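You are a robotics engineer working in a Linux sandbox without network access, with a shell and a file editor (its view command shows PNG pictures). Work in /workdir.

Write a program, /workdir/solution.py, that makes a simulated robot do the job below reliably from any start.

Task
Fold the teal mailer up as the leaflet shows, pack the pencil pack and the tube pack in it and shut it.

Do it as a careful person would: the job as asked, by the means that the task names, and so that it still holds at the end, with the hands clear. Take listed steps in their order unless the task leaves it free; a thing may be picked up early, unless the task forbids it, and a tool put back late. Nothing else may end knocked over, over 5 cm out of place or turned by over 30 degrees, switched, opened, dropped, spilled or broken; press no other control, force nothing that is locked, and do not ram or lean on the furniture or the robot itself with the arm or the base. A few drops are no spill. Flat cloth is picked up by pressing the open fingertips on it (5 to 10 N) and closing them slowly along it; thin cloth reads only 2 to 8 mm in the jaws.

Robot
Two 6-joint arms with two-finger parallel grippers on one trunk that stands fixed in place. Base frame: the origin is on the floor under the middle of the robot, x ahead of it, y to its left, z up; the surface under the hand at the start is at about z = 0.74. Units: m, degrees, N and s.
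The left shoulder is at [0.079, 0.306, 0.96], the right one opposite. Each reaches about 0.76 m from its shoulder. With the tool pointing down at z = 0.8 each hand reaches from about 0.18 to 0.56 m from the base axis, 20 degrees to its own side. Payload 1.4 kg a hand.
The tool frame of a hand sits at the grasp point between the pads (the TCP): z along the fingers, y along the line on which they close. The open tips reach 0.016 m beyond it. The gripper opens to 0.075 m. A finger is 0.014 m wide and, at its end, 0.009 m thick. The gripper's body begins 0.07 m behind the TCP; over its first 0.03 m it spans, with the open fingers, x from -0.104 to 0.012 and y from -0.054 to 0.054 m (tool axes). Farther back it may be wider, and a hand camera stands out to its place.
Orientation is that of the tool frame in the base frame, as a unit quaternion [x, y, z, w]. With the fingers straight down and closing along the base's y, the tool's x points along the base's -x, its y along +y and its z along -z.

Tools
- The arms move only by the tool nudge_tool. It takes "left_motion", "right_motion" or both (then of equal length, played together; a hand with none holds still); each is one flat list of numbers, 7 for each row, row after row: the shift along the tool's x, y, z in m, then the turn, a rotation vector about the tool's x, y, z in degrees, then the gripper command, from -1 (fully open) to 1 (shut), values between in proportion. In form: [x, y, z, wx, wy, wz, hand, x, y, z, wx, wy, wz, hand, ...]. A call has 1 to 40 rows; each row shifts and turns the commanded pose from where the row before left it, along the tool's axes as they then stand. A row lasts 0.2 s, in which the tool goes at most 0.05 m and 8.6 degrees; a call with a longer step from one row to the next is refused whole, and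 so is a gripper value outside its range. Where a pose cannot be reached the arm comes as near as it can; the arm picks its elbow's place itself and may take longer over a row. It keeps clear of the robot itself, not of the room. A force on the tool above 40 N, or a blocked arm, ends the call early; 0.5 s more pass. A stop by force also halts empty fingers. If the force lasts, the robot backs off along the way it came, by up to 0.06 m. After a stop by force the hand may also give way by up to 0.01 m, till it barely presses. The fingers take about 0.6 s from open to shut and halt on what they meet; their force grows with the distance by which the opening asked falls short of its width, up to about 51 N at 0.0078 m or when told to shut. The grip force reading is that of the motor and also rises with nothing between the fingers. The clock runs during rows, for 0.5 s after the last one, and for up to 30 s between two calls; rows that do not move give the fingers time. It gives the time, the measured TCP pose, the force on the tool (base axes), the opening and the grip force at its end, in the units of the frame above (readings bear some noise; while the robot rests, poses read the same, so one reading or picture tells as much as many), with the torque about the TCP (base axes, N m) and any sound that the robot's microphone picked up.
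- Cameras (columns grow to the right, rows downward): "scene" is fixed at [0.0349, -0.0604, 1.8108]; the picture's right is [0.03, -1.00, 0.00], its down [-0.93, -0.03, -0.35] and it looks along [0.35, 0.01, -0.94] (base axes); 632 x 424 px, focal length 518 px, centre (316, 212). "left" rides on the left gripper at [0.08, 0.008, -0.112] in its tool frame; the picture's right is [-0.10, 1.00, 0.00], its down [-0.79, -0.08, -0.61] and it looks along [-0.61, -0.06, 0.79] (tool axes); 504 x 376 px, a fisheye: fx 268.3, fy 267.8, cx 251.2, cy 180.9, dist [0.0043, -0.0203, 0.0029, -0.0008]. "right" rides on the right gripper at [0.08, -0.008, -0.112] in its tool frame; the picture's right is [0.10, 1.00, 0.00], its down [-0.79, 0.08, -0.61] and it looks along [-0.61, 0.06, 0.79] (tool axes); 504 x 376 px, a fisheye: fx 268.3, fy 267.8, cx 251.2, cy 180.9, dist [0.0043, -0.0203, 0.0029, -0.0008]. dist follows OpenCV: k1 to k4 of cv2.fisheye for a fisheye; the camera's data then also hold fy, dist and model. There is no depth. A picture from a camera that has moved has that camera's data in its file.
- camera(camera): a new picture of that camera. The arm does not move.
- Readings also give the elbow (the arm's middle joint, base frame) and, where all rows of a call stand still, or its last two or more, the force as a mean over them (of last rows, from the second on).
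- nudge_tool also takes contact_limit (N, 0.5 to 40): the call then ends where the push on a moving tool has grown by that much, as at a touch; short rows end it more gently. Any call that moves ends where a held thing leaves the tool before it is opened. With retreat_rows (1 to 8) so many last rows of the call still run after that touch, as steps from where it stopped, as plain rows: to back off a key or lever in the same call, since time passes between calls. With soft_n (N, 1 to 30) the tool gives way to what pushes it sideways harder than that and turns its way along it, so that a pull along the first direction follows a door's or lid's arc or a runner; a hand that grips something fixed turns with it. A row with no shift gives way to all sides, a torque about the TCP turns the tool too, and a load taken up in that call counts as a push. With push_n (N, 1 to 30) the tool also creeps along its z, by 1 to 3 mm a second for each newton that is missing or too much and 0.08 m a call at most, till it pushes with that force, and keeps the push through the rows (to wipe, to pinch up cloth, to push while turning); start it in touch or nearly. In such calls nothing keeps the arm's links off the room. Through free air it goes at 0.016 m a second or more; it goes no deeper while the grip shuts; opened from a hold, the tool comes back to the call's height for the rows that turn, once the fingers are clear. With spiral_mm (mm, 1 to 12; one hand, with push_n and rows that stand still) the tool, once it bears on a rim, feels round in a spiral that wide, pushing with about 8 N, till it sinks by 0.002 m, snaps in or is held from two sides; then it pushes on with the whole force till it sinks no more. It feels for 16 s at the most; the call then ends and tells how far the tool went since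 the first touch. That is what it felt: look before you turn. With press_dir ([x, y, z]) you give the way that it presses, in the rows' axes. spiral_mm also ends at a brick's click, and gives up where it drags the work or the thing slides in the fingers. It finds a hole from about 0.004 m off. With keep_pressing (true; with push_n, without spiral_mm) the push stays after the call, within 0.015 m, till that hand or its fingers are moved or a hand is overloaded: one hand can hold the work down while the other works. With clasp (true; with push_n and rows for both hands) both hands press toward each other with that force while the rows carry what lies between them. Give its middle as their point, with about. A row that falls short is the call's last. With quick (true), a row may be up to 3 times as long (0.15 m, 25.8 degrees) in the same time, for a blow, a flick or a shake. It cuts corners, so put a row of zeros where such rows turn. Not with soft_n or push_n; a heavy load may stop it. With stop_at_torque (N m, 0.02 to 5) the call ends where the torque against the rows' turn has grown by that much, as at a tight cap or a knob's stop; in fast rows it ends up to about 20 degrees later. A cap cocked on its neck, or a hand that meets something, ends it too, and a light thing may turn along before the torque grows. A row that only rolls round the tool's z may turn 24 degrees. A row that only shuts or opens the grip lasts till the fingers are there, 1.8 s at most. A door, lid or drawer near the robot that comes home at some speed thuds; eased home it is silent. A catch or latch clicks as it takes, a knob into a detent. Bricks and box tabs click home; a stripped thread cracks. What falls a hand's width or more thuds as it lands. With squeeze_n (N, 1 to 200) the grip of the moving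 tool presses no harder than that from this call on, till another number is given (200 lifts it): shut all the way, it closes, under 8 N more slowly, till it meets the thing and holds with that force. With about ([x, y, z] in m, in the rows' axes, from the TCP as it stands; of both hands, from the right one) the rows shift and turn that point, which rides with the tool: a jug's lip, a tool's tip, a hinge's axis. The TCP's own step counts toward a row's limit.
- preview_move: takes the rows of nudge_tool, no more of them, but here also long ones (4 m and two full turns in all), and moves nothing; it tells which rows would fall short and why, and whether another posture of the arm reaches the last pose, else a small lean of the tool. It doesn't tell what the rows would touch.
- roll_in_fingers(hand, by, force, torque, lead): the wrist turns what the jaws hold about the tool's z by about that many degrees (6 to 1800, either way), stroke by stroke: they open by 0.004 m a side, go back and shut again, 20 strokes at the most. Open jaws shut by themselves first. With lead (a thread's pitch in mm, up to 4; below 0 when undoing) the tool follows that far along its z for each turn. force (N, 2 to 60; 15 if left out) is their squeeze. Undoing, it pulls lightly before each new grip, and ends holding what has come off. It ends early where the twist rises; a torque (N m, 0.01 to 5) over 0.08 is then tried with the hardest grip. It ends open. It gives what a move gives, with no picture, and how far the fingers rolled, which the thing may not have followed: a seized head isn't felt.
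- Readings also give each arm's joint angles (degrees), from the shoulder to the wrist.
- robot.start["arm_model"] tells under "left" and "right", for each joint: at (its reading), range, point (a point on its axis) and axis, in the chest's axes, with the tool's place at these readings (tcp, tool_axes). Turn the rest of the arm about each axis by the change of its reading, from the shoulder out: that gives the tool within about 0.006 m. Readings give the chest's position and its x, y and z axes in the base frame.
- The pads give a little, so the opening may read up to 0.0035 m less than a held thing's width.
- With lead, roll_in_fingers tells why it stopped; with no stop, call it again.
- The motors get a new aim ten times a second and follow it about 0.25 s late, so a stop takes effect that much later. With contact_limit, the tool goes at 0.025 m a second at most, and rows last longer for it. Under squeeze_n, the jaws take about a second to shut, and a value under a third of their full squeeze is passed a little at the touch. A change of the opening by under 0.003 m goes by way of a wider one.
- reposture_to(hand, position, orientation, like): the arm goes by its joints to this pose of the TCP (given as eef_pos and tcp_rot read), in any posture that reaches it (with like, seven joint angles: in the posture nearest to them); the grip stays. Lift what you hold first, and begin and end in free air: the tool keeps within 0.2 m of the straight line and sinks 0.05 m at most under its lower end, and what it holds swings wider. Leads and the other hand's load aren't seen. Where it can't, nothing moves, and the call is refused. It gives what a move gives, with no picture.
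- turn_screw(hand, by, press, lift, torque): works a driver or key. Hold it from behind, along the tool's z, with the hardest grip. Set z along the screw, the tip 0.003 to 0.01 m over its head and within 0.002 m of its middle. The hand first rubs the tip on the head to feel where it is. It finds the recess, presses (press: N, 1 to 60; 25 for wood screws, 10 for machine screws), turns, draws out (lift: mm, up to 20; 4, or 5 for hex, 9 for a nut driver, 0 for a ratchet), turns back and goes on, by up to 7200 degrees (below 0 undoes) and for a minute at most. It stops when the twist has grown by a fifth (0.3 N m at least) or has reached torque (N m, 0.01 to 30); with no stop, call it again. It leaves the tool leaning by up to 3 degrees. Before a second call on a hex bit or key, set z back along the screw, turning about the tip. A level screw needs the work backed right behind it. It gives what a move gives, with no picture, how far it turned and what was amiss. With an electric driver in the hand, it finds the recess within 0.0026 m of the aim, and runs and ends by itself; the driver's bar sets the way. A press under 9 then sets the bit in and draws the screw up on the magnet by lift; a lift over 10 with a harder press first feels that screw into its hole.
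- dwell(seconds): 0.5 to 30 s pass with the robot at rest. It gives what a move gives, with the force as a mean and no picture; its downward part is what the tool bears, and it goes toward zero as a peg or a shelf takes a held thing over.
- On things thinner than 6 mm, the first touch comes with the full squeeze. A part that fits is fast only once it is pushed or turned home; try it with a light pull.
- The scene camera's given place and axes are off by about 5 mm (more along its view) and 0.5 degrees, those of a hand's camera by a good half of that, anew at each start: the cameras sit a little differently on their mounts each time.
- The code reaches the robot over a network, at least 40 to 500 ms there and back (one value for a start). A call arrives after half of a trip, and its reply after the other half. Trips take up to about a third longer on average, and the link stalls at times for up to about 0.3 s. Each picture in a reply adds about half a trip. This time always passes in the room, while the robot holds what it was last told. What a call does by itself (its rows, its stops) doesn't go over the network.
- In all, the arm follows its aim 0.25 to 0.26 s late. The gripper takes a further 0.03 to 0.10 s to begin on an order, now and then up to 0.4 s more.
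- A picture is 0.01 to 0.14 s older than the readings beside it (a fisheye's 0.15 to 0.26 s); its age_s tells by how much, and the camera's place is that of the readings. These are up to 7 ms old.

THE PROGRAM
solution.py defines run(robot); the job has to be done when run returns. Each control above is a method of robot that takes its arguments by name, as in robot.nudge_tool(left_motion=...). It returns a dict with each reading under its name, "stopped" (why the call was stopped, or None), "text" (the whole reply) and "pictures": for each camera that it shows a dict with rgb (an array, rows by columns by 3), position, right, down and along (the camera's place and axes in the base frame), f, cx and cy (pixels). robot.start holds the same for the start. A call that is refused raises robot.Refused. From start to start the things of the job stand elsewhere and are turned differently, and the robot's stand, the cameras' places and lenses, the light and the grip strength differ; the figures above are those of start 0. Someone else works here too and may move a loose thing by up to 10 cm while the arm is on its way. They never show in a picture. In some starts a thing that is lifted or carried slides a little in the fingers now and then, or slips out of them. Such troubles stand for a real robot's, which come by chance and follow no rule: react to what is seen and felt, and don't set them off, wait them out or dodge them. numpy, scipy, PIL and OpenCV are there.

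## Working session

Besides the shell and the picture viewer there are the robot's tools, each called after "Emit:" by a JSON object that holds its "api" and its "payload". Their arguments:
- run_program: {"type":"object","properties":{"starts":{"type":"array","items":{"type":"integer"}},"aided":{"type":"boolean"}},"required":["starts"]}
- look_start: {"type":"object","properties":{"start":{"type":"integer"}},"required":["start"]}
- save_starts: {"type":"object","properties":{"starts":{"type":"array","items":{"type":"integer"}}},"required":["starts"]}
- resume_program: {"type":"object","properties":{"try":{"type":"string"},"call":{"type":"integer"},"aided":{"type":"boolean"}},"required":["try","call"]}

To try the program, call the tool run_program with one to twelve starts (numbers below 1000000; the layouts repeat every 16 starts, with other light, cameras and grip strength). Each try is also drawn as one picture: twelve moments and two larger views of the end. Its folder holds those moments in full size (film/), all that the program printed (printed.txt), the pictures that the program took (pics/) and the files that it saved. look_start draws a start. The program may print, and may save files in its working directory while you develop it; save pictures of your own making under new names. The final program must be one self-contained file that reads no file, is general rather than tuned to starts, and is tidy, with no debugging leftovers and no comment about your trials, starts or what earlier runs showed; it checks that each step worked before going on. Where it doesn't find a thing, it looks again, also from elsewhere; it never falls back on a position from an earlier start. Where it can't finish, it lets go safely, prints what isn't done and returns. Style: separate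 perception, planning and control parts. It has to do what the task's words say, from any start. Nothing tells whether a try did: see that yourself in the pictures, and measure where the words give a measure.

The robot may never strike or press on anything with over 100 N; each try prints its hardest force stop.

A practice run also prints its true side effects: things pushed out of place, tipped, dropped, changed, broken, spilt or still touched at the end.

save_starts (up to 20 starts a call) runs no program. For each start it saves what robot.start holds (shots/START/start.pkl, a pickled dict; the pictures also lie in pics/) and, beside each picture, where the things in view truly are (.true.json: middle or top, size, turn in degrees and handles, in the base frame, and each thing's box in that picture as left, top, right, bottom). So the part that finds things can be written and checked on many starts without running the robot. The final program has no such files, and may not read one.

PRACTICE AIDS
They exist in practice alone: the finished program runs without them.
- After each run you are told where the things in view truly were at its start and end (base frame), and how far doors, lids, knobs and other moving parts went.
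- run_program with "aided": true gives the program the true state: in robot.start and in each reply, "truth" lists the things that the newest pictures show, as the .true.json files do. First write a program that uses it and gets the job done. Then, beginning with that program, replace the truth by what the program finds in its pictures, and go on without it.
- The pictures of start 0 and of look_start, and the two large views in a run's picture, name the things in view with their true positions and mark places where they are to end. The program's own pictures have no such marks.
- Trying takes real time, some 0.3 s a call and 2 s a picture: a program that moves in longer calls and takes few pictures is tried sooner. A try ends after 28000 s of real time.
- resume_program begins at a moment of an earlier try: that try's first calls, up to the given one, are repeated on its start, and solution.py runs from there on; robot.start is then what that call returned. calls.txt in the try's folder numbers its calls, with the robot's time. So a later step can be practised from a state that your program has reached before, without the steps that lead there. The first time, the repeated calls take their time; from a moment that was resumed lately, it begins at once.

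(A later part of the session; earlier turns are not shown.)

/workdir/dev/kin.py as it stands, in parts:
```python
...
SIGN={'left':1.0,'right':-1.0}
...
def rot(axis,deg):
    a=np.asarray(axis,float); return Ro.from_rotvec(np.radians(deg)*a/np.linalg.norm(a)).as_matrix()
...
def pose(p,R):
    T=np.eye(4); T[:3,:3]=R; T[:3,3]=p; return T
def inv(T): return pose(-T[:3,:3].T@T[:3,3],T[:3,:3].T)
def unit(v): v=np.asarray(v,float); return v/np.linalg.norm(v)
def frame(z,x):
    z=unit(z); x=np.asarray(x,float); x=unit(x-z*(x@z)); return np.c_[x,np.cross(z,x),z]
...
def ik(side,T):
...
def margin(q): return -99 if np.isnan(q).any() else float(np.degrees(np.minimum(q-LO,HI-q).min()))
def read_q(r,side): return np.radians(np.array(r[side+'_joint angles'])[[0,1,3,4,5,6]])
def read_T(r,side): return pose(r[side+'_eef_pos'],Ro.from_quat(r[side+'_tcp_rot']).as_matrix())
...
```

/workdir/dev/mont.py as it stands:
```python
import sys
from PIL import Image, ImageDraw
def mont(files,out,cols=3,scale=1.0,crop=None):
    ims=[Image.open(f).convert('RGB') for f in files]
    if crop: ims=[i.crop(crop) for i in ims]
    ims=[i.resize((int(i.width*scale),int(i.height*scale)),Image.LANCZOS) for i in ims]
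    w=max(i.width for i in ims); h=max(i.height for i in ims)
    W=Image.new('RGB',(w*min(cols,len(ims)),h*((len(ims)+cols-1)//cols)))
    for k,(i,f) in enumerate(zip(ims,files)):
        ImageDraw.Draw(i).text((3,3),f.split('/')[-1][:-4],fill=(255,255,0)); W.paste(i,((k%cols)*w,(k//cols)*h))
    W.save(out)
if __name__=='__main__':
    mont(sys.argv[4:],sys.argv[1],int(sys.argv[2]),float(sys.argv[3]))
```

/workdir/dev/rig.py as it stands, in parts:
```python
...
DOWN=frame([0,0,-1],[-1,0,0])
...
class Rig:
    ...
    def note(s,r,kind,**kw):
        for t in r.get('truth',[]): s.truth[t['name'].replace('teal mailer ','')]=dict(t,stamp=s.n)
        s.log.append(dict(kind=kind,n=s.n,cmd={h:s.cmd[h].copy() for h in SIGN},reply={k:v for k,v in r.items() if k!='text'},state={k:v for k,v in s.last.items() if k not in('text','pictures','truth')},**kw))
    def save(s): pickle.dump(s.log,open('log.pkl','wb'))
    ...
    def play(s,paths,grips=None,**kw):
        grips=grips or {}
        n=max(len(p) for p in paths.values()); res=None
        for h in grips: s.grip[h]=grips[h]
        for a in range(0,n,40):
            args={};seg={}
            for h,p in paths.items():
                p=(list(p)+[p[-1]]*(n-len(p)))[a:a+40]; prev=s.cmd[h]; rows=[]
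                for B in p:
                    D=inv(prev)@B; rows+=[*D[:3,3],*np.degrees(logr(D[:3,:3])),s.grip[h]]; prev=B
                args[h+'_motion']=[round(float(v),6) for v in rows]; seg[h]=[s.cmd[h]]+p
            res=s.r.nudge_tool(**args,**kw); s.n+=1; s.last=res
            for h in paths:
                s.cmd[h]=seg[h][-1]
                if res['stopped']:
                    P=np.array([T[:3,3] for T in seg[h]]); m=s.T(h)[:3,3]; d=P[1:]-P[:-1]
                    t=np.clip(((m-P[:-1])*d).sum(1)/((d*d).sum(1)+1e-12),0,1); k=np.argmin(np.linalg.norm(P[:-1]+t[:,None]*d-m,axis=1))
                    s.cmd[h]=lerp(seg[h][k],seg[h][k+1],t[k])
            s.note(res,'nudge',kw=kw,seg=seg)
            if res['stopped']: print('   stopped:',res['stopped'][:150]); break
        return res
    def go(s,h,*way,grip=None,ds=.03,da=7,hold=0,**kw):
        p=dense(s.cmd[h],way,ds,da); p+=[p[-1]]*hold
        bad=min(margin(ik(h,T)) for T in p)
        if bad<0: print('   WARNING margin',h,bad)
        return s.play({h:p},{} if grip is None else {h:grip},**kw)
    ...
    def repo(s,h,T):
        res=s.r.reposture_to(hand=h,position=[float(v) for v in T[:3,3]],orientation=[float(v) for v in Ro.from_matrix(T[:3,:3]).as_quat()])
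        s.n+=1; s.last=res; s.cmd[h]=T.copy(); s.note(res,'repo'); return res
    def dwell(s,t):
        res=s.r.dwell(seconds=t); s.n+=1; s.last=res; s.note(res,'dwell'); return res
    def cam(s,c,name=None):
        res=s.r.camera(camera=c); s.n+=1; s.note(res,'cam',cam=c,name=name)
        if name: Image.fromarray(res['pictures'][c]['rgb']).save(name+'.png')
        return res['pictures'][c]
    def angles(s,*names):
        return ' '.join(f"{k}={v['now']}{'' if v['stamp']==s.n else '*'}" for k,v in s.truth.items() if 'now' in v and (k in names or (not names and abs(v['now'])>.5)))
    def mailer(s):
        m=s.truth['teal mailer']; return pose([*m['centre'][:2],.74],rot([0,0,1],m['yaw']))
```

View /workdir/tmp/m.png

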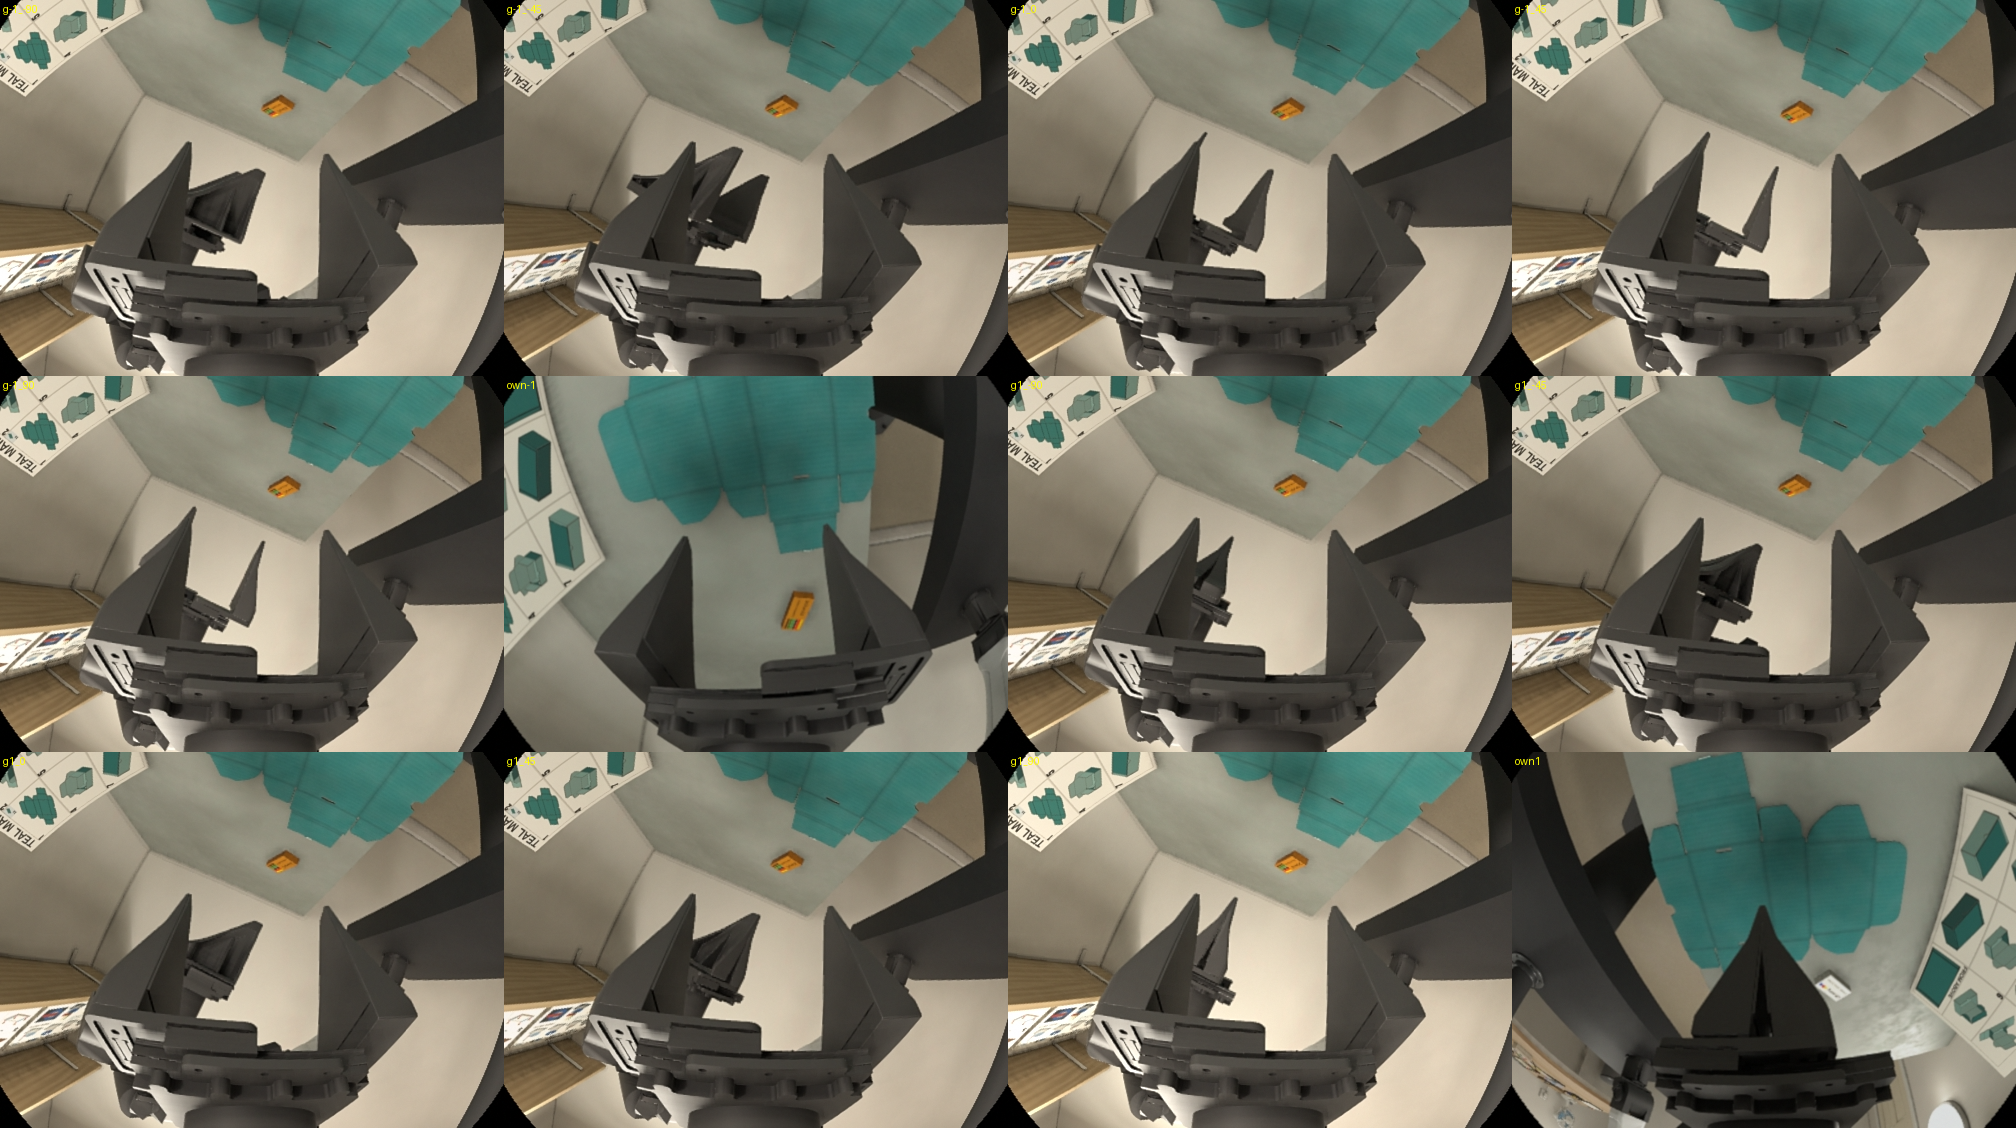

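```bash
cd /workdir; cat > solution.py <<'EOF'
import sys; sys.path.insert(0,'/workdir/dev')
from rig import *
def run(robot):
    g=Rig(robot)
    try:
        def look_from(eye,at,h):
            al=unit(np.array(at)-eye); ca=unit([-.27,0,.96]); C=frame(ca,[0,1,0])
            best=None
            for a in range(0,360,5):
                r=rot(al,a)@frame(al,[.3,.2,1]); R=r@C.T; T=pose(eye-R@np.array([.08,SIGN[h]*.008,-.112]),R)
                m=margin(ik(h,T))
                if best is None or m>best[0]: best=(m,T)
            return best
        m,T=look_from(np.array([.44,-.19,.95]),[.44,.03,.95],'right'); print(m,T)
        g.go('left',pose([.40,.12,.92],DOWN))
        g.repo('right',T)
        for grip in (-1,1):
            for a in (-45,0,45,90) if grip<0 else (90,45,0,-45,-90):
                R=rot([0,0,1],a)@DOWN
                T=pose(np.array([.44,.05,.92])+.044*R[:,0],R)
                print(a,margin(ik('left',T)))
                g.go('left',T,grip=grip,hold=3); g.cam('right',f'g{grip}_{a}')
    finally: g.save()
EOF
```

```text
(no output)
```

Emit:
{"api": "run_program", "payload": {"starts": [3]}}

```text
start 3: the program ran to its end; ended at 30 s after 20 calls; force stops 0; side effects: none; picture: runs/005_start3/film.png
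truly, at the start (base frame, m): teal mailer middle [0.352, -0.003, 0.741], turned -92.0 degrees; pencil pack middle [0.392, 0.351, 0.748], turned 69.0 degrees; teal mailer inside top [0.356, -0.003, 0.743], turned -92.0 degrees; tube pack middle [0.495, -0.21, 0.748], turned 126.0 degrees; teal mailer left inner wall middle [0.357, 0.178, 0.741], turned to -0.0 degrees (shut 90.0, open 0.0); teal mailer left wall top middle [0.357, 0.147, 0.741], turned to -0.0 degrees (shut 90.0, open 0.0); teal mailer left outer wall middle [0.356, 0.114, 0.741], turned to -0.0 degrees (shut 90.0, open 0.0); teal mailer left back ear middle [0.434, 0.102, 0.741], turned to 0.0 degrees (shut 90.0, open 0.0); teal mailer left front ear middle [0.276, 0.106, 0.741], turned to -0.0 degrees (shut 90.0, open 0.0); teal mailer left lid wing middle [0.515, 0.09, 0.741], turned to 0.0 degrees (shut 90.0, open 0.0); teal mailer back wall middle [0.433, -0.006, 0.741], turned to -0.0 degrees (shut 90.0, open 0.0); teal mailer front wall middle [0.272, -0.001, 0.741], turned to 0.0 degrees (shut 90.0, open 0.0); teal mailer lid middle [0.511, -0.008, 0.741], turned to -0.0 degrees (shut 90.0, open 0.0); teal mailer right inner wall middle [0.347, -0.184, 0.741], turned to -0.0 degrees (shut 90.0, open 0.0); teal mailer tuck flap middle [0.587, -0.01, 0.741], turned to -0.0 degrees (shut 90.0, open 0.0); teal mailer right back ear middle [0.428, -0.113, 0.741], turned to 0.0 degrees (shut 90.0, open 0.0)
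truly, at the end (base frame, m): teal mailer middle [0.352, -0.003, 0.741], turned -92.0 degrees; pencil pack middle [0.392, 0.351, 0.748], turned 69.0 degrees; teal mailer inside top [0.356, -0.003, 0.743], turned -92.0 degrees; tube pack middle [0.495, -0.21, 0.748], turned 126.0 degrees; teal mailer left back ear middle [0.434, 0.102, 0.741], turned to 0.0 degrees (shut 90.0, open 0.0); teal mailer left lid wing middle [0.515, 0.09, 0.741], turned to 0.0 degrees (shut 90.0, open 0.0); teal mailer left outer wall middle [0.356, 0.114, 0.741], turned to -0.0 degrees (shut 90.0, open 0.0); teal mailer left wall top middle [0.357, 0.147, 0.741], turned to -0.0 degrees (shut 90.0, open 0.0); teal mailer left inner wall middle [0.357, 0.178, 0.741], turned to -0.0 degrees (shut 90.0, open 0.0); teal mailer back wall middle [0.433, -0.006, 0.741], turned to -0.0 degrees (shut 90.0, open 0.0); teal mailer lid middle [0.511, -0.008, 0.741], turned to -0.0 degrees (shut 90.0, open 0.0); teal mailer left front ear middle [0.276, 0.106, 0.741], turned to -0.0 degrees (shut 90.0, open 0.0); teal mailer right back ear middle [0.428, -0.113, 0.741], turned to 0.0 degrees (shut 90.0, open 0.0); teal mailer right outer wall middle [0.349, -0.121, 0.741], turned to -0.0 degrees (shut 90.0, open 0.0); teal mailer tuck flap middle [0.587, -0.01, 0.741], turned to -0.0 degrees (shut 90.0, open 0.0); teal mailer right wall top middle [0.348, -0.153, 0.741], turned to -0.0 degrees (shut 90.0, open 0.0)
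truly, parts that move: teal mailer left inner wall turns from 90 (shut) to 0 (open) degrees: -0 at the start, -0 to -0 on the way, -0 at the end; teal mailer left wall top turns from 90 (shut) to 0 (open) degrees: -0 at the start, -0 to -0 on the way, -0 at the end; teal mailer left outer wall turns from 90 (shut) to 0 (open) degrees: -0 at the start, -0 to -0 on the way, -0 at the end; teal mailer left back ear turns from 90 (shut) to 0 (open) degrees: 0 at the start, 0 to 0 on the way, 0 at the end; teal mailer left front ear turns from 90 (shut) to 0 (open) degrees: -0 at the start, -0 to -0 on the way, -0 at the end; teal mailer left lid wing turns from 90 (shut) to 0 (open) degrees: 0 at the start, 0 to 0 on the way, 0 at the end; teal mailer back wall turns from 90 (shut) to 0 (open) degrees: -0 at the start, -0 to -0 on the way, -0 at the end; teal mailer front wall turns from 90 (shut) to 0 (open) degrees: 0 at the start, 0 to 0 on the way, 0 at the end
29.822026808216226 [[ 0.7188 -0.6652  0.2022  0.3998]
 [-0.2707  0.      0.9627 -0.0605]
 [-0.6404 -0.7466 -0.1801  0.9751]
 [ 0.      0.      0.      1.    ]]
-45 9.524952176749817
0 9.524952176749817
45 9.524952176749817
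90 -5.340707346476976
   WARNING margin left -5.340707346476976
90 -5.340707346476976
   WARNING margin left -5.340707346476976
45 9.524952176749817
0 9.524952176749817
-45 9.524952176749817
-90 9.524952176749817
```

```bash
cd /workdir/runs/005_start3; python3 -c "
import sys; sys.path.insert(0,'/workdir/dev')
from mont import mont
mont(['g-1_-45.png','g-1_0.png','g-1_45.png','g-1_90.png','g1_90.png','g1_45.png','g1_0.png','g1_-45.png','g1_-90.png'],'/workdir/tmp/m.png',3,1.6,(60,0,440,260))"
```

```text
(no output)
```

View /workdir/tmp/m.png

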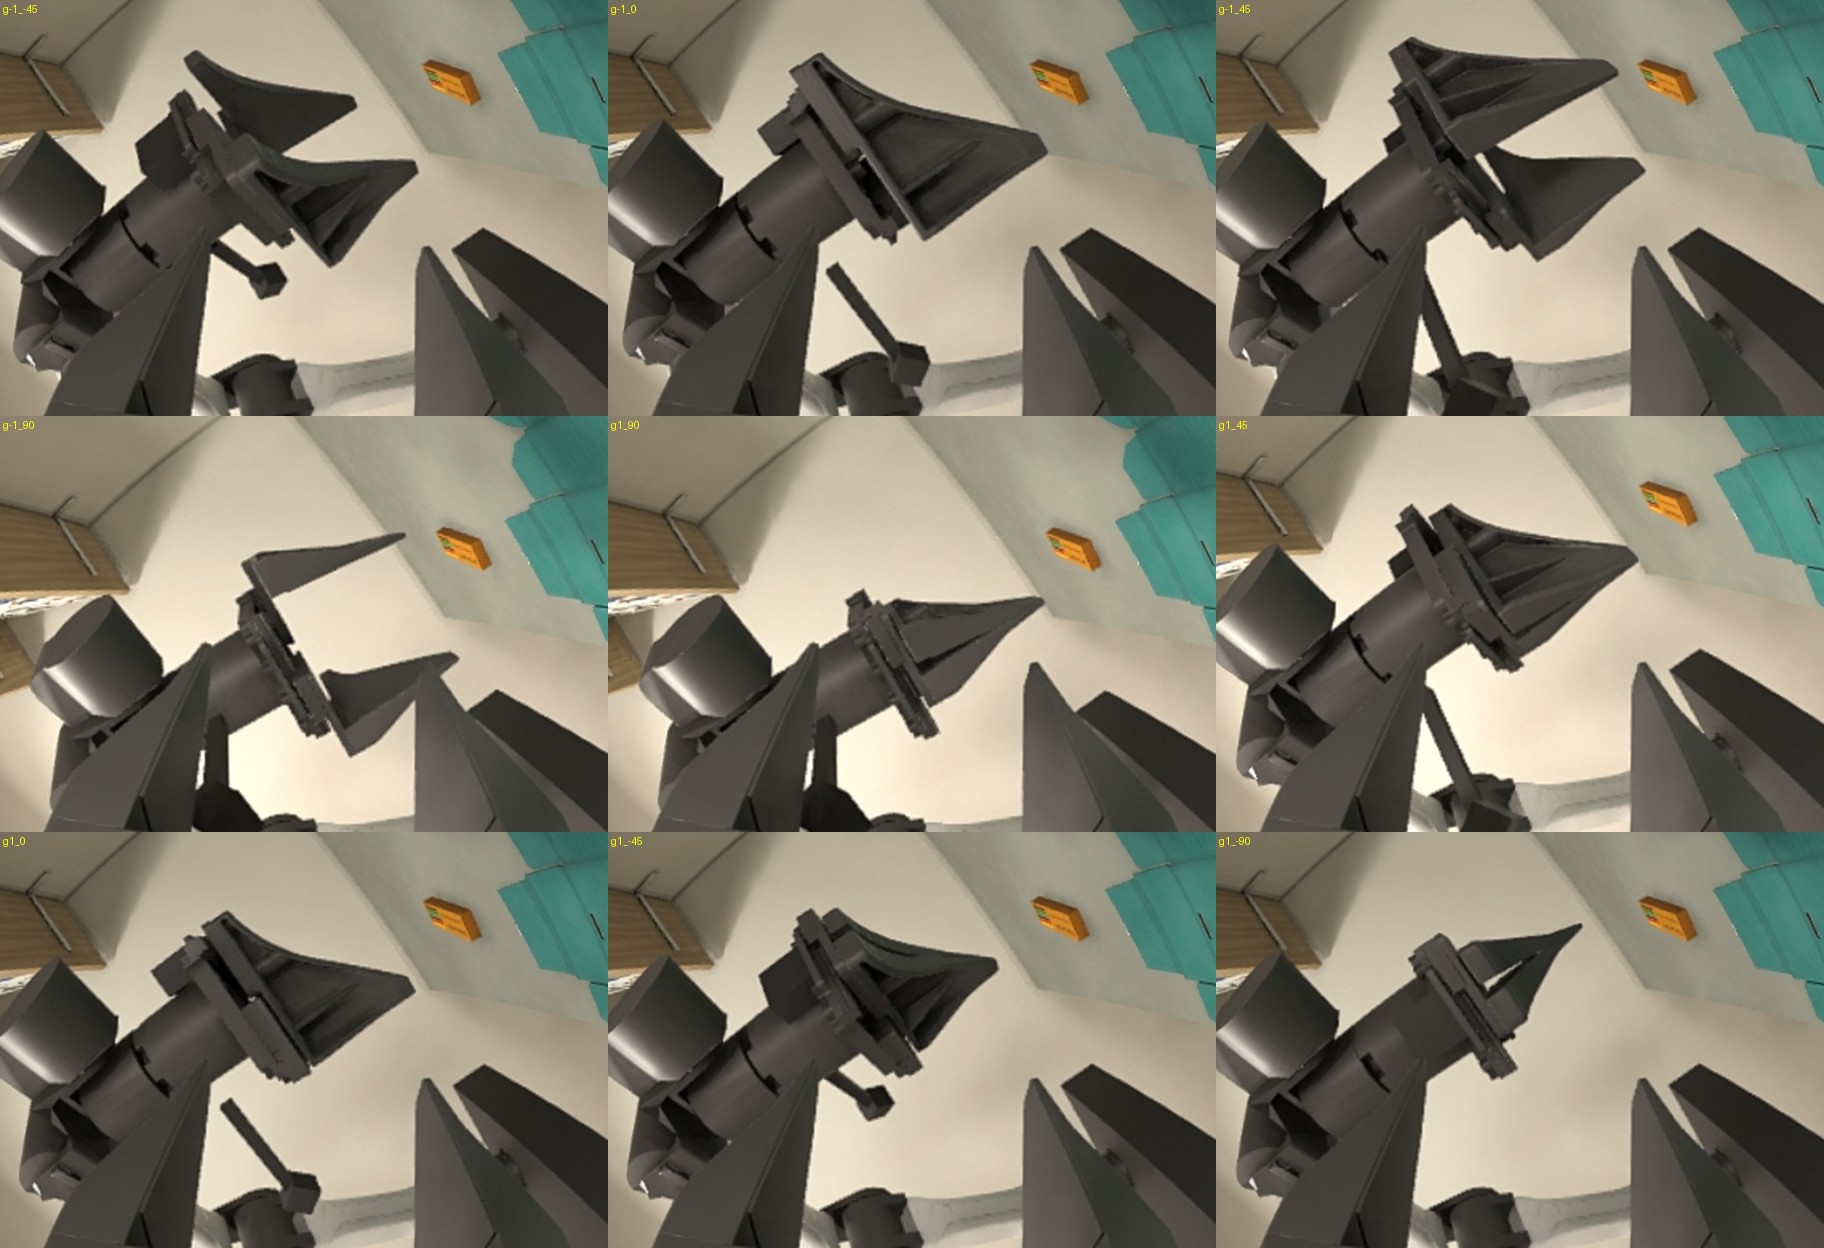

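```bash
cd /workdir; cat > dev/cam.py <<'EOF'
import numpy as np, cv2
from kin import *
class Cam:
    def __init__(s,p):
        s.rgb=p['rgb']; R=np.c_[p['right'],p['down'],p['along']]; u,_,v=np.linalg.svd(R)
        s.T=pose(p['position'],u@v); s.f=np.array([p['f'],p.get('fy',p['f'])]); s.c=np.array([p['cx'],p['cy']]); s.k=np.array(p['dist']) if p.get('model')=='fisheye' else None
    def proj_c(s,X):
        if s.k is None: return X[...,:2]/np.maximum(X[...,2:],1e-6)*s.f+s.c
        r=np.linalg.norm(X[...,:2],axis=-1,keepdims=True)+1e-12; t=np.arctan2(r,X[...,2:]); t2=t*t; k=s.k
        return X[...,:2]/r*t*(1+t2*(k[0]+t2*(k[1]+t2*(k[2]+t2*k[3]))))*s.f+s.c
    def proj(s,X,T=None):
        T=s.T if T is None else T
        return s.proj_c((np.asarray(X,float)-T[:3,3])@T[:3,:3])
    def ray_c(s,uv):
        m=(np.asarray(uv,float)-s.c)/s.f
        if s.k is None: return np.concatenate([m,np.ones(m.shape[:-1]+(1,))],-1)
        d=np.linalg.norm(m,axis=-1,keepdims=True)+1e-12; t=d.copy(); k=s.k
        for _ in range(8): t2=t*t; t=d/(1+t2*(k[0]+t2*(k[1]+t2*(k[2]+t2*k[3]))))
        return np.concatenate([m/d*np.sin(t),np.cos(t)],-1)
    def hit(s,uv,z,T=None):
        T=s.T if T is None else T; d=s.ray_c(uv)@T[:3,:3].T
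        return T[:3,3]+d*((z-T[2,3])/d[...,2:])
    def rectify(s,o,a,b,ra,rb,res,T=None):
        A,B=np.meshgrid(np.arange(ra[0],ra[1],res),np.arange(rb[1],rb[0],-res))
        uv=s.proj(np.asarray(o)+A[...,None]*a+B[...,None]*b,T).astype(np.float32)
        return cv2.remap(s.rgb,uv[...,0],uv[...,1],cv2.INTER_CUBIC)
def grid(im,ra,rb,res,step=.01):
    im=im.copy(); ov=im.copy()
    for x in np.arange(np.ceil(ra[0]/step),ra[1]/step):
        c=int(round((x*step-ra[0])/res)); cv2.line(ov,(c,0),(c,im.shape[0]),(255,255,0) if x else (255,0,0),1); cv2.putText(im,'%d'%round(x*step*1e3),(c-8,10),0,.33,(255,0,0))
    for y in np.arange(np.ceil(rb[0]/step),rb[1]/step):
        c=int(round((rb[1]-y*step)/res)); cv2.line(ov,(0,c),(im.shape[1],c),(255,255,0) if y else (255,0,0),1); cv2.putText(im,'%d'%round(y*step*1e3),(0,c),0,.33,(255,0,0))
    return cv2.addWeighted(im,.75,ov,.25,0)
EOF
python3 - <<'EOF'
import sys; sys.path.insert(0,'/workdir/dev')
from cam import *
import pickle
from PIL import Image
L=pickle.load(open('/workdir/runs/005_start3/log.pkl','rb'))
E={e.get('name'):e for e in L if e['kind']=='cam'}
out=[]
for n,ax in (('g1_0',0),('g1_-90',1)):
    e=E[n]; c=Cam(e['reply']['pictures']['right']); T=read_T(e['state'],'left')
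    ra=(-.12,.11) if ax==0 else (-.07,.07); rb=(-.2,.04)
    im=c.rectify(T[:3,3],T[:3,ax],T[:3,2],ra,rb,.0003)
    im=np.clip(255*(im/255.)**.7,0,255).astype(np.uint8)
    out.append(grid(im,ra,rb,.0003))
Image.fromarray(np.hstack(out)).save('/workdir/tmp/m.png')
# own camera: finger edges in the plane of its straight edge
L=pickle.load(open('/workdir/runs/004_start3/log.pkl','rb'))
E={e.get('name'):e for e in L if e['kind']=='cam'}
out=[]
for n in ('own1','own-1'):
    e=E[n]; c=Cam(e['reply']['pictures']['left']); T=read_T(e['state'],'left')
    ra=(-.07,.07); rb=(-.09,.03)
    im=c.rectify(T[:3,3]+.005*T[:3,0],T[:3,1],T[:3,2],ra,rb,.0002); im=np.clip(255*(im/255.)**.7,0,255).astype(np.uint8)
    out.append(grid(im,ra,rb,.0002))
Image.fromarray(np.hstack(out)).save('/workdir/tmp/m2.png')
EOF
```

```text
(no output)
```

View /workdir/tmp/m.png

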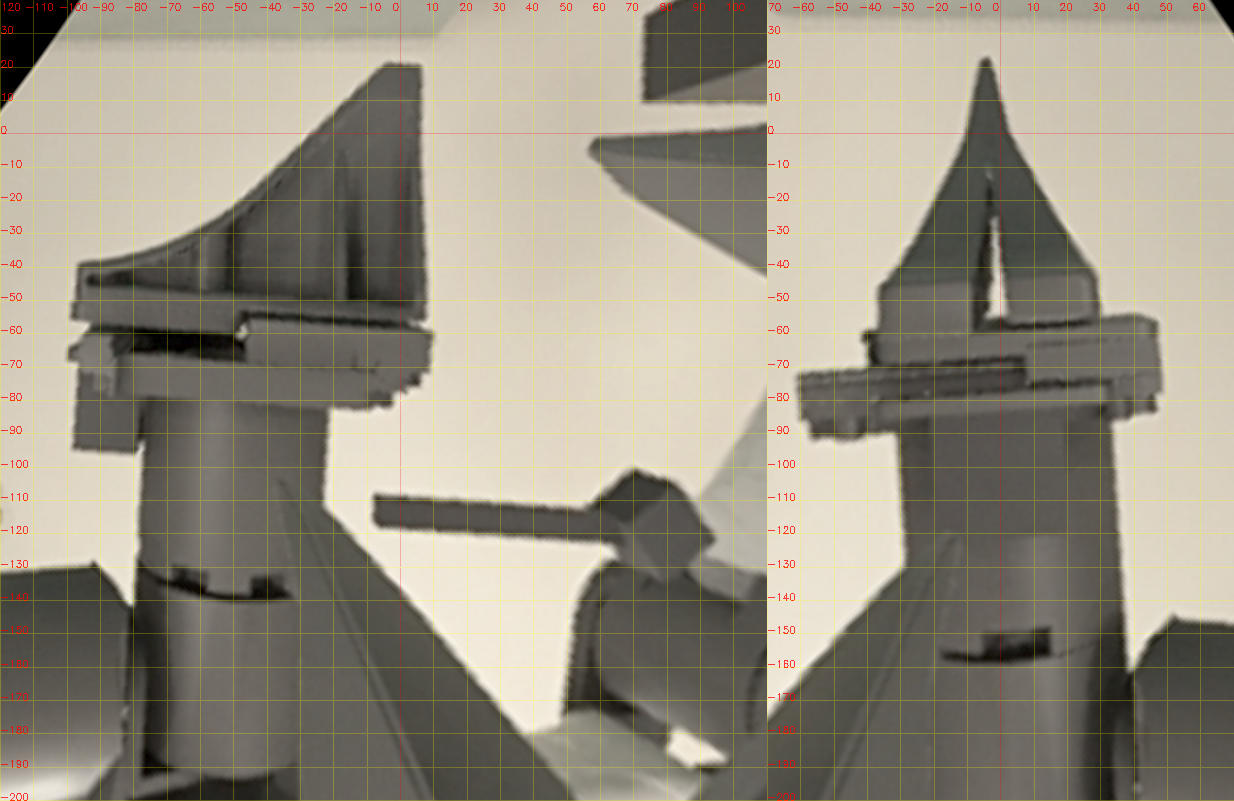

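View /workdir/tmp/m2.png

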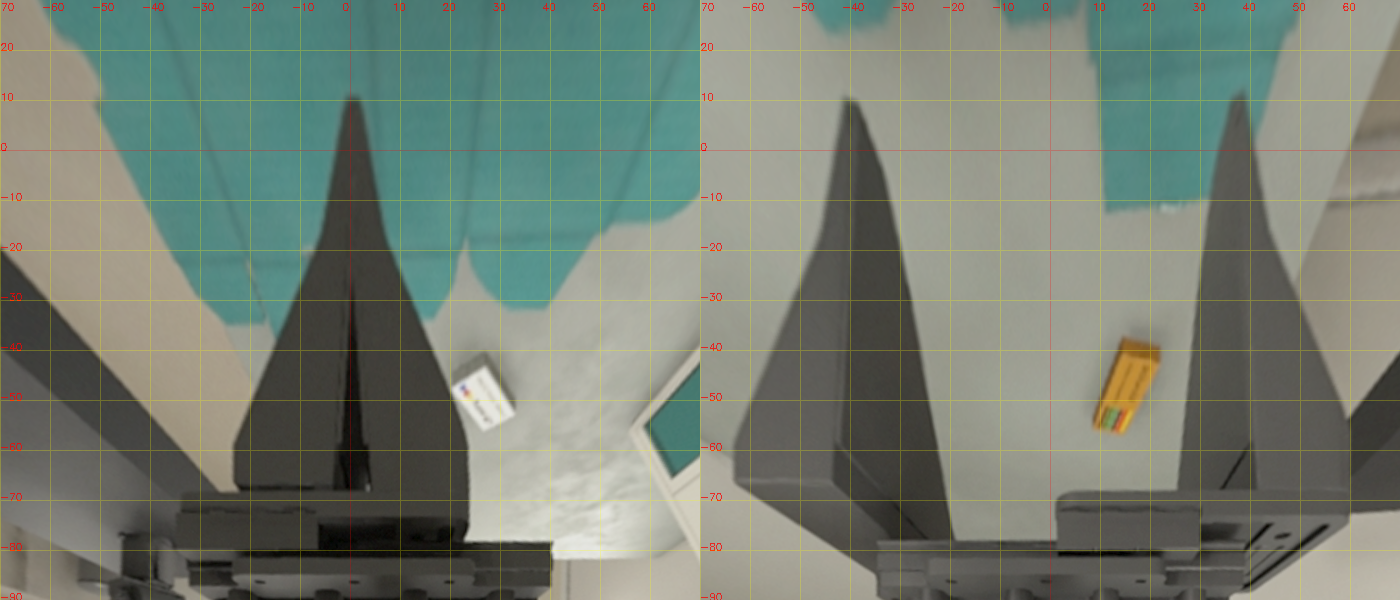

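```bash
cd /workdir; cat >> dev/rig.py <<'EOF'
TIP=.016
def tip(M,p,z,x):
    """tool pose with the fingertip at p, fingers along z, tool x about x (all in frame M)"""
    R=frame(z,x); return M@pose(np.asarray(p,float)-TIP*R[:,2],R)
def tip_of(M,T): return (inv(M)@T@[0,0,TIP,1])[:3]
def sd(a): return np.sin(np.radians(a))
def cd(a): return np.cos(np.radians(a))
def shift(T,d): return pose(T[:3,3]+d,T[:3,:3])
EOF
cat > solution.py <<'EOF'
import sys; sys.path.insert(0,'/workdir/dev')
from rig import *
def run(robot):
    g=Rig(robot)
    try:
        M=g.mailer()
        def st(tag):
            M=g.mailer(); m=g.truth['teal mailer']
            print(g.n,tag,'t',g.last['time'],m['centre'],m['yaw'],m['tilt'],g.angles(),'| L',tip_of(M,g.T('left'))*1e3,g.last['left_force'],'R',tip_of(M,g.T('right'))*1e3,g.last['right_force'])
        zl,xl=[.3,0,-1],[0,-1,0]
        g.go('left',tip(M,[-.06,.02,.08],zl,xl),tip(M,[-.06,.02,.02],zl,xl),grip=1); st('over')
        g.go('left',tip(M,[-.06,.02,-.02],zl,xl),ds=.01); st('press')
        g.go('left',tip(M,[-.06,-.02,-.02],zl,xl),ds=.01); st('drag')
        M=g.mailer()
        zr,xr=[-.5,.4,-.8],[0,-1,0]
        g.go('right',tip(M,[.06,-.13,.1],zr,xr),tip(M,[.06,-.125,-.02],zr,xr),grip=1); st('beside')
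        g.go('right',tip(M,[.06,-.09,-.02],zr,xr),ds=.01); st('under')
        def arc(a,r=.045): return tip(M,[.06,-.0515-r*cd(a),r*sd(a)+.002],zr,xr)
        g.go('right',arc(0),arc(20),ds=.01); st('20')
        g.go('right',arc(40),ds=.01); st('40')
        g.cam('right','r40')
        g.go('right',arc(60),ds=.01); st('60')
        g.go('right',arc(20,.05),tip(M,[.06,-.12,.01],zr,xr),ds=.01); st('rel')
        for top in (90,120,150):
            g.go('right',*[arc(a) for a in range(20,top+1,10)],ds=.01); st('to %d'%top)
            g.cam('right','r%d'%top)
            g.go('right',*[arc(a) for a in range(top,10,-10)],ds=.01); st('rel')
            g.dwell(3); st('later')
    finally: g.save()
EOF
```

```text
(no output)
```

Emit:
{"api": "run_program", "payload": {"starts": [3], "aided": true}}

```text
start 3: the program ran to its end; ended at 46 s after 22 calls; force stops 0; side effects: mailer is still touched; picture: runs/006_start3/film.png
truly, at the start (base frame, m): teal mailer middle [0.352, -0.003, 0.741], turned -92.0 degrees; pencil pack middle [0.392, 0.351, 0.748], turned 69.0 degrees; teal mailer inside top [0.356, -0.003, 0.743], turned -92.0 degrees; tube pack middle [0.495, -0.21, 0.748], turned 126.0 degrees; teal mailer left inner wall middle [0.357, 0.178, 0.741], turned to -0.0 degrees (shut 90.0, open 0.0); teal mailer left wall top middle [0.357, 0.147, 0.741], turned to -0.0 degrees (shut 90.0, open 0.0); teal mailer left outer wall middle [0.356, 0.114, 0.741], turned to -0.0 degrees (shut 90.0, open 0.0); teal mailer left back ear middle [0.434, 0.102, 0.741], turned to 0.0 degrees (shut 90.0, open 0.0); teal mailer left front ear middle [0.276, 0.106, 0.741], turned to -0.0 degrees (shut 90.0, open 0.0); teal mailer left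 lid wing middle [0.515, 0.09, 0.741], turned to 0.0 degrees (shut 90.0, open 0.0); teal mailer back wall middle [0.433, -0.006, 0.741], turned to -0.0 degrees (shut 90.0, open 0.0); teal mailer front wall middle [0.272, -0.001, 0.741], turned to 0.0 degrees (shut 90.0, open 0.0); teal mailer lid middle [0.511, -0.008, 0.741], turned to -0.0 degrees (shut 90.0, open 0.0); teal mailer right inner wall middle [0.347, -0.184, 0.741], turned to -0.0 degrees (shut 90.0, open 0.0); teal mailer tuck flap middle [0.587, -0.01, 0.741], turned to -0.0 degrees (shut 90.0, open 0.0); teal mailer right back ear middle [0.428, -0.113, 0.741], turned to 0.0 degrees (shut 90.0, open 0.0)
truly, at the end (base frame, m): teal mailer middle [0.349, -0.008, 0.741], turned -91.0 degrees; pencil pack middle [0.392, 0.351, 0.748], turned 69.0 degrees; teal mailer inside top [0.353, -0.008, 0.743], turned -91.0 degrees; tube pack middle [0.495, -0.21, 0.748], turned 126.0 degrees; teal mailer left outer wall middle [0.352, 0.11, 0.742], turned to 0.0 degrees (shut 90.0, open 0.0); teal mailer left back ear middle [0.43, 0.098, 0.742], turned to 0.0 degrees (shut 90.0, open 0.0); teal mailer left wall top middle [0.352, 0.142, 0.742], turned to -0.0 degrees (shut 90.0, open 0.0); teal mailer back wall middle [0.43, -0.009, 0.741], turned to 0.0 degrees (shut 90.0, open 0.0); teal mailer left front ear middle [0.272, 0.101, 0.742], turned to 0.0 degrees (shut 90.0, open 0.0); teal mailer left inner wall middle [0.353, 0.174, 0.742], turned to -0.0 degrees (shut 90.0, open 0.0); teal mailer front wall middle [0.269, -0.006, 0.742], turned to 0.1 degrees (shut 90.0, open 0.0); teal mailer left lid wing middle [0.511, 0.087, 0.742], turned to 0.0 degrees (shut 90.0, open 0.0); teal mailer lid middle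 [0.509, -0.011, 0.742], turned to -0.0 degrees (shut 90.0, open 0.0); teal mailer right back ear middle [0.427, -0.117, 0.742], turned to 0.0 degrees (shut 90.0, open 0.0); teal mailer right outer wall middle [0.347, -0.125, 0.742], turned to -0.0 degrees (shut 90.0, open 0.0); teal mailer right inner wall middle [0.346, -0.189, 0.742], turned to -0.0 degrees (shut 90.0, open 0.0)
truly, parts that move: teal mailer left inner wall turns from 90 (shut) to 0 (open) degrees: -0 at the start, -0 to -0 on the way, -0 at the end; teal mailer left wall top turns from 90 (shut) to 0 (open) degrees: -0 at the start, -0 to -0 on the way, -0 at the end; teal mailer left outer wall turns from 90 (shut) to 0 (open) degrees: -0 at the start, -0 to -0 on the way, 0 at the end; teal mailer left back ear turns from 90 (shut) to 0 (open) degrees: 0 at the start, 0 to 0 on the way, 0 at the end; teal mailer left front ear turns from 90 (shut) to 0 (open) degrees: -0 at the start, -0 to -0 on the way, 0 at the end; teal mailer left lid wing turns from 90 (shut) to 0 (open) degrees: 0 at the start, 0 to 0 on the way, 0 at the end; teal mailer back wall turns from 90 (shut) to 0 (open) degrees: -0 at the start, -0 to -0 on the way, 0 at the end; teal mailer front wall turns from 90 (shut) to 0 (open) degrees: 0 at the start, 0 to 0.1 on the way, 0.1 at the end
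9.1796 -62.4223 194.5013] [-0.3, 0.1, 0.0]
2 press t 3.8 [0.352, -0.003, 0.741] -92.0 0  | L [-60.8574  23.311    3.9735] [-3.2, 4.7, 10.6] R [449.1796 -62.4223 194.6013] [0.1, 0.0, 0.5]
3 drag t 5.3 [0.351, -0.006, 0.741] -91.0 0  | L [-58.2799  21.4831   6.0251] [4.8, 4.0, 12.7] R [445.0048 -69.3045 194.6013] [0.1, -0.7, -0.1]
4 beside t 7.6 [0.351, -0.006, 0.741] -91.0 0  | L [-58.306   21.2836   5.9146] [3.4, 4.5, 12.9] R [ 239.7704 -100.5825  142.0629] [1.0, -1.0, 0.2]
5 under t 9.1 [0.351, -0.006, 0.741] -91.0 0  | L [-58.2043  21.1854   5.9146] [4.5, 3.8, 12.6] R [237.8557 -73.0732 133.4593] [-1.9, -0.1, -0.3]
6 20 t 10.9 [0.351, -0.006, 0.741] -91.0 0  | L [-58.1026  21.0871   5.9146] [3.8, 3.3, 12.0] R [226.2984 -67.0508 168.3312] [0.0, -0.8, -0.8]
7 40 t 12.0 [0.351, -0.006, 0.741] -91.0 0  | L [-58.1008  20.9871   5.9146] [4.7, 4.0, 12.0] R [221.1519 -56.4907 183.0844] [-1.5, -0.8, -0.4]
9 60 t 13.5 [0.351, -0.006, 0.741] -91.0 0  | L [-57.9985  20.9521   5.9113] [4.7, 3.1, 12.8] R [219.1007 -43.62   190.8936] [-1.5, 0.2, -0.7]
10 rel t 15.6 [0.35, -0.007, 0.741] -91.0 0  | L [-58.7107  21.6398   6.2113] [3.8, 3.8, 12.2] R [224.9401 -89.7994 169.943 ] [1.2, -0.1, 0.4]
11 to 90 t 18.3 [0.35, -0.007, 0.741] -91.0 0  | L [-58.5089  21.5433   6.2113] [3.9, 3.7, 12.5] R [215.2001 -20.9678 191.4524] [-2.0, -0.4, -1.1]
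13 rel t 21.0 [0.35, -0.007, 0.741] -91.0 0  | L [-58.4072  21.445    6.2113] [4.3, 3.5, 12.8] R [221.4349 -65.1757 172.5089] [0.7, 0.7, 0.2]
14 later t 24.7 [0.35, -0.007, 0.741] -91.0 0  | L [-58.2037  21.2486   6.2113] [4.0, 3.6, 12.5] R [221.6384 -65.3722 172.4089] [-0.2, 0.1, -0.2]
15 to 120 t 27.7 [0.35, -0.007, 0.741] -91.0 0  | L [-58.2003  21.0486   6.2113] [3.6, 3.8, 11.3] R [214.9008  -2.0536 183.3243] [-2.0, 0.2, 0.0]
17 rel t 31.0 [0.35, -0.007, 0.741] -91.0 0  | L [-57.9671  20.8517   6.2218] [3.5, 3.4, 11.3] R [221.9385 -65.4978 172.3029] [1.1, 0.9, 1.0]
18 later t 34.7 [0.35, -0.007, 0.741] -91.0 0  | L [-57.8637  20.6534   6.2218] [3.5, 3.4, 11.7] R [222.0402 -65.5961 172.2029] [0.2, -0.3, 0.2]
19 to 150 t 38.2 [0.35, -0.008, 0.741] -91.0 0  | L [-58.6618  20.5395   6.2218] [3.2, 3.4, 11.4] R [217.6018  13.1878 166.7247] [-0.5, -0.3, 1.5]
21 rel t 42.1 [0.35, -0.008, 0.741] -91.0 0  | L [-58.4618  20.543    6.0218] [4.5, 3.2, 11.8] R [220.6385 -65.3897 172.7089] [0.0, 0.6, 1.0]
22 later t 45.8 [0.349, -0.008, 0.741] -91.0 0  | L [-58.376   21.4391   6.0218] [3.6, 2.8, 12.3] R [220.7228 -64.4881 172.6089] [0.6, 0.5, 0.3]
```

```bash
cd /workdir; python3 - <<'EOF'
import pickle,sys
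sys.path.insert(0,'dev'); from rig import *
L=pickle.load(open('runs/006_start3/log.pkl','rb'))
for e in L[1:8]:
    r=e['reply']; print(e['n'],{k:v for k,v in r.items() if not k.startswith(('left_','right_','chest','truth','pic'))})
    for h in SIGN: print('   ',h,np.degrees(ik(h,e['cmd'][h])),np.degrees(read_q(r,h)))
EOF
python3 dev/mont.py tmp/m.png 2 1 runs/006_start3/film/0[26]*.png
```

```text
1 {'stopped': None, 'time': 2.2, "left joints allow a turn about the tool's z of": [150.0, -90.0]}
    left [28.1939 41.6243 98.4488 32.3835 75.0581 27.1845] [28.  40.6 98.5 32.6 75.6 27.1]
    right [-29.7883   6.38   104.6505  69.2411  90.6816 -29.4429] [-29.9   6.3 104.7  69.2  90.6 -29.6]
2 {'stopped': None, 'time': 3.8, "left joints allow a turn about the tool's z of": [150.0, -90.0]}
    left [28.1939 47.1764 99.4149 25.8653 75.0581 27.1845] [28.  43.7 99.  29.1 75.3 27.1]
    right [-29.7883   6.38   104.6505  69.2411  90.6816 -29.4429] [-29.9   6.3 104.7  69.2  90.6 -29.6]
3 {'stopped': None, 'time': 5.3, "left joints allow a turn about the tool's z of": [150.0, -90.0]}
    left [ 30.9082  41.6815 110.7189  19.3479  75.4312  29.9647] [ 28.9  38.6 108.5  17.9  75.7  29.3]
    right [-29.7883   6.38   104.6505  69.2411  90.6816 -29.4429] [-29.9   6.3 104.7  69.2  90.6 -29.6]
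4 {'stopped': None, 'time': 7.6, 'right hand out of reach, approached as far as the arm can': "row 8 (row 8: the arm would meet the robot's body; short by 0.011 m and 1.0 degrees)", "right joints allow a turn about the tool's z of": [120.0, 0.0]}
    left [ 30.9082  41.6815 110.7189  19.3479  75.4312  29.9647] [ 28.9  38.6 108.5  17.9  75.7  29.3]
    right [ 46.2822  30.7923 165.1124 -54.508   87.4656  54.8419] [  0.6 -19.1 140.3  46.   74.4   6.6]
5 {'stopped': None, 'time': 9.1, "right joints allow a turn about the tool's z of": [120.0, -130.0]}
    left [ 30.9082  41.6815 110.7189  19.3479  75.4312  29.9647] [ 28.9  38.6 108.6  17.9  75.7  29.3]
    right [ 39.4815  30.7927 159.2691 -48.2313  83.2395  49.4948] [  0.9 -11.1 136.7  41.8  74.4   7. ]
6 {'stopped': None, 'time': 10.9, "right joints allow a turn about the tool's z of": [110.0, -140.0]}
    left [ 30.9082  41.6815 110.7189  19.3479  75.4312  29.9647] [ 28.9  38.6 108.6  17.9  75.7  29.3]
    right [ 40.1387  16.2848 160.3047 -34.8183  83.6459  50.0147] [  3.3 -12.8 129.9  49.1  74.4   9.3]
7 {'stopped': None, 'time': 12.0, "right joints allow a turn about the tool's z of": [110.0, -140.0]}
    left [ 30.9082  41.6815 110.7189  19.3479  75.4312  29.9647] [ 28.9  38.6 108.6  17.9  75.7  29.3]
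    right [ 38.8012  12.1647 158.5022 -28.7709  82.8194  48.9557] [  4.2 -11.7 125.7  51.3  74.4  10.2]
```

View /workdir/tmp/m.png

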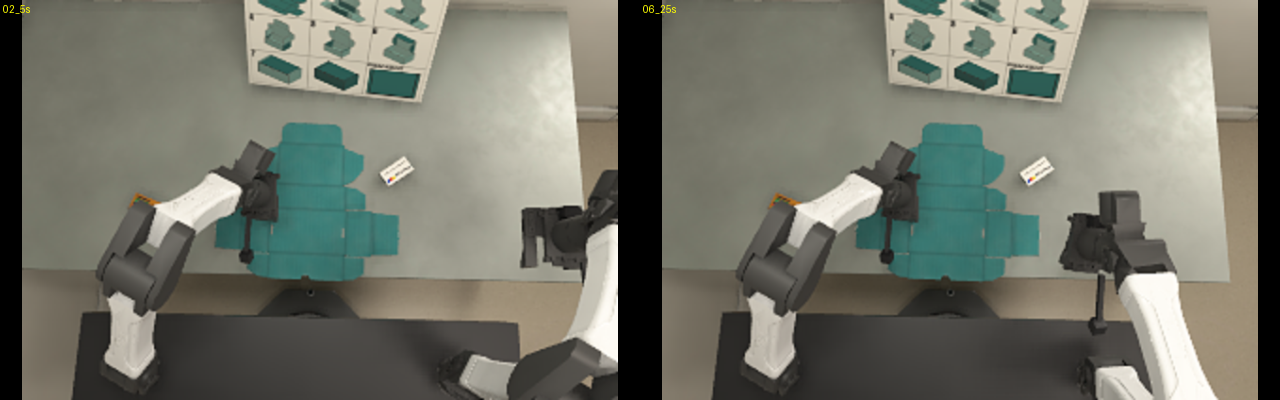

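```bash
cd /workdir; python3 - <<'EOF'
import re
s=open('dev/rig.py').read()
s=s.replace("""            s.note(res,'nudge',kw=kw,seg=seg)
""","""            for k in res:
                if 'out of reach' in k:
                    print('   SHORT',k[:5],res[k]); h=k.split()[0]; s.cmd[h]=s.T(h)
            s.note(res,'nudge',kw=kw,seg=seg)
""")
s+='''
def st(g,tag,hands='lr'):
    M=g.mailer(); m=g.truth['teal mailer']; f=lambda v:'['+' '.join('%.0f'%x for x in v)+']'
    print(g.n,tag,'t',g.last['time'],f(np.array(m['centre'])*1e3),m['yaw'],m['tilt'],g.angles(),*['| '+h[0].upper()+f(tip_of(M,g.T(h))*1e3)+'F'+f(M[:3,:3].T@g.last[h+'_force']) for h in SIGN if h[0] in hands])
'''
open('dev/rig.py','w').write(s)
EOF
cat > solution.py <<'EOF'
import sys; sys.path.insert(0,'/workdir/dev')
from rig import *
def run(robot):
    g=Rig(robot)
    try:
        M=g.mailer()
        zl,xl=[.4,0,-1],[0,-1,0]
        g.go('left',tip(M,[-.07,.02,.08],zl,xl),tip(M,[-.07,.02,.02],zl,xl),grip=1); st(g,'over')
        g.go('left',tip(M,[-.07,.02,-.015],zl,xl),ds=.01); st(g,'press')
        M=g.mailer()
        zr,xr=[0,.25,-1],[1,0,0]
        P=lambda v,w: tip(M,[.07,v,w],zr,xr)
        g.go('right',P(-.13,.1),P(-.13,.02),grip=1); st(g,'beside')
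        g.go('right',P(-.13,-.02),ds=.005,contact_limit=3); st(g,'touch')
        w0=tip_of(M,g.T('right'))[2]
        g.cam('right','r0')
        g.go('right',P(-.095,w0-.004),ds=.005); st(g,'push')
        g.cam('right','r1')
        def arc(a,r=.045): return P(-.0515-r*cd(a),r*sd(a)+w0)
        for a in (10,20,30,40,60):
            g.go('right',arc(a),ds=.005); st(g,'%d'%a)
        g.cam('right','r60')
        g.go('right',arc(20,.045),ds=.01); st(g,'rel')
        for top in (90,120,150):
            g.go('right',*[arc(a) for a in range(20,top+1,10)],ds=.01); st(g,'to %d'%top)
            g.go('right',*[arc(a) for a in range(top,10,-10)],ds=.01); st(g,'rel')
            g.dwell(3); st(g,'later')
    finally: g.save()
EOF
```

```text
(no output)
```

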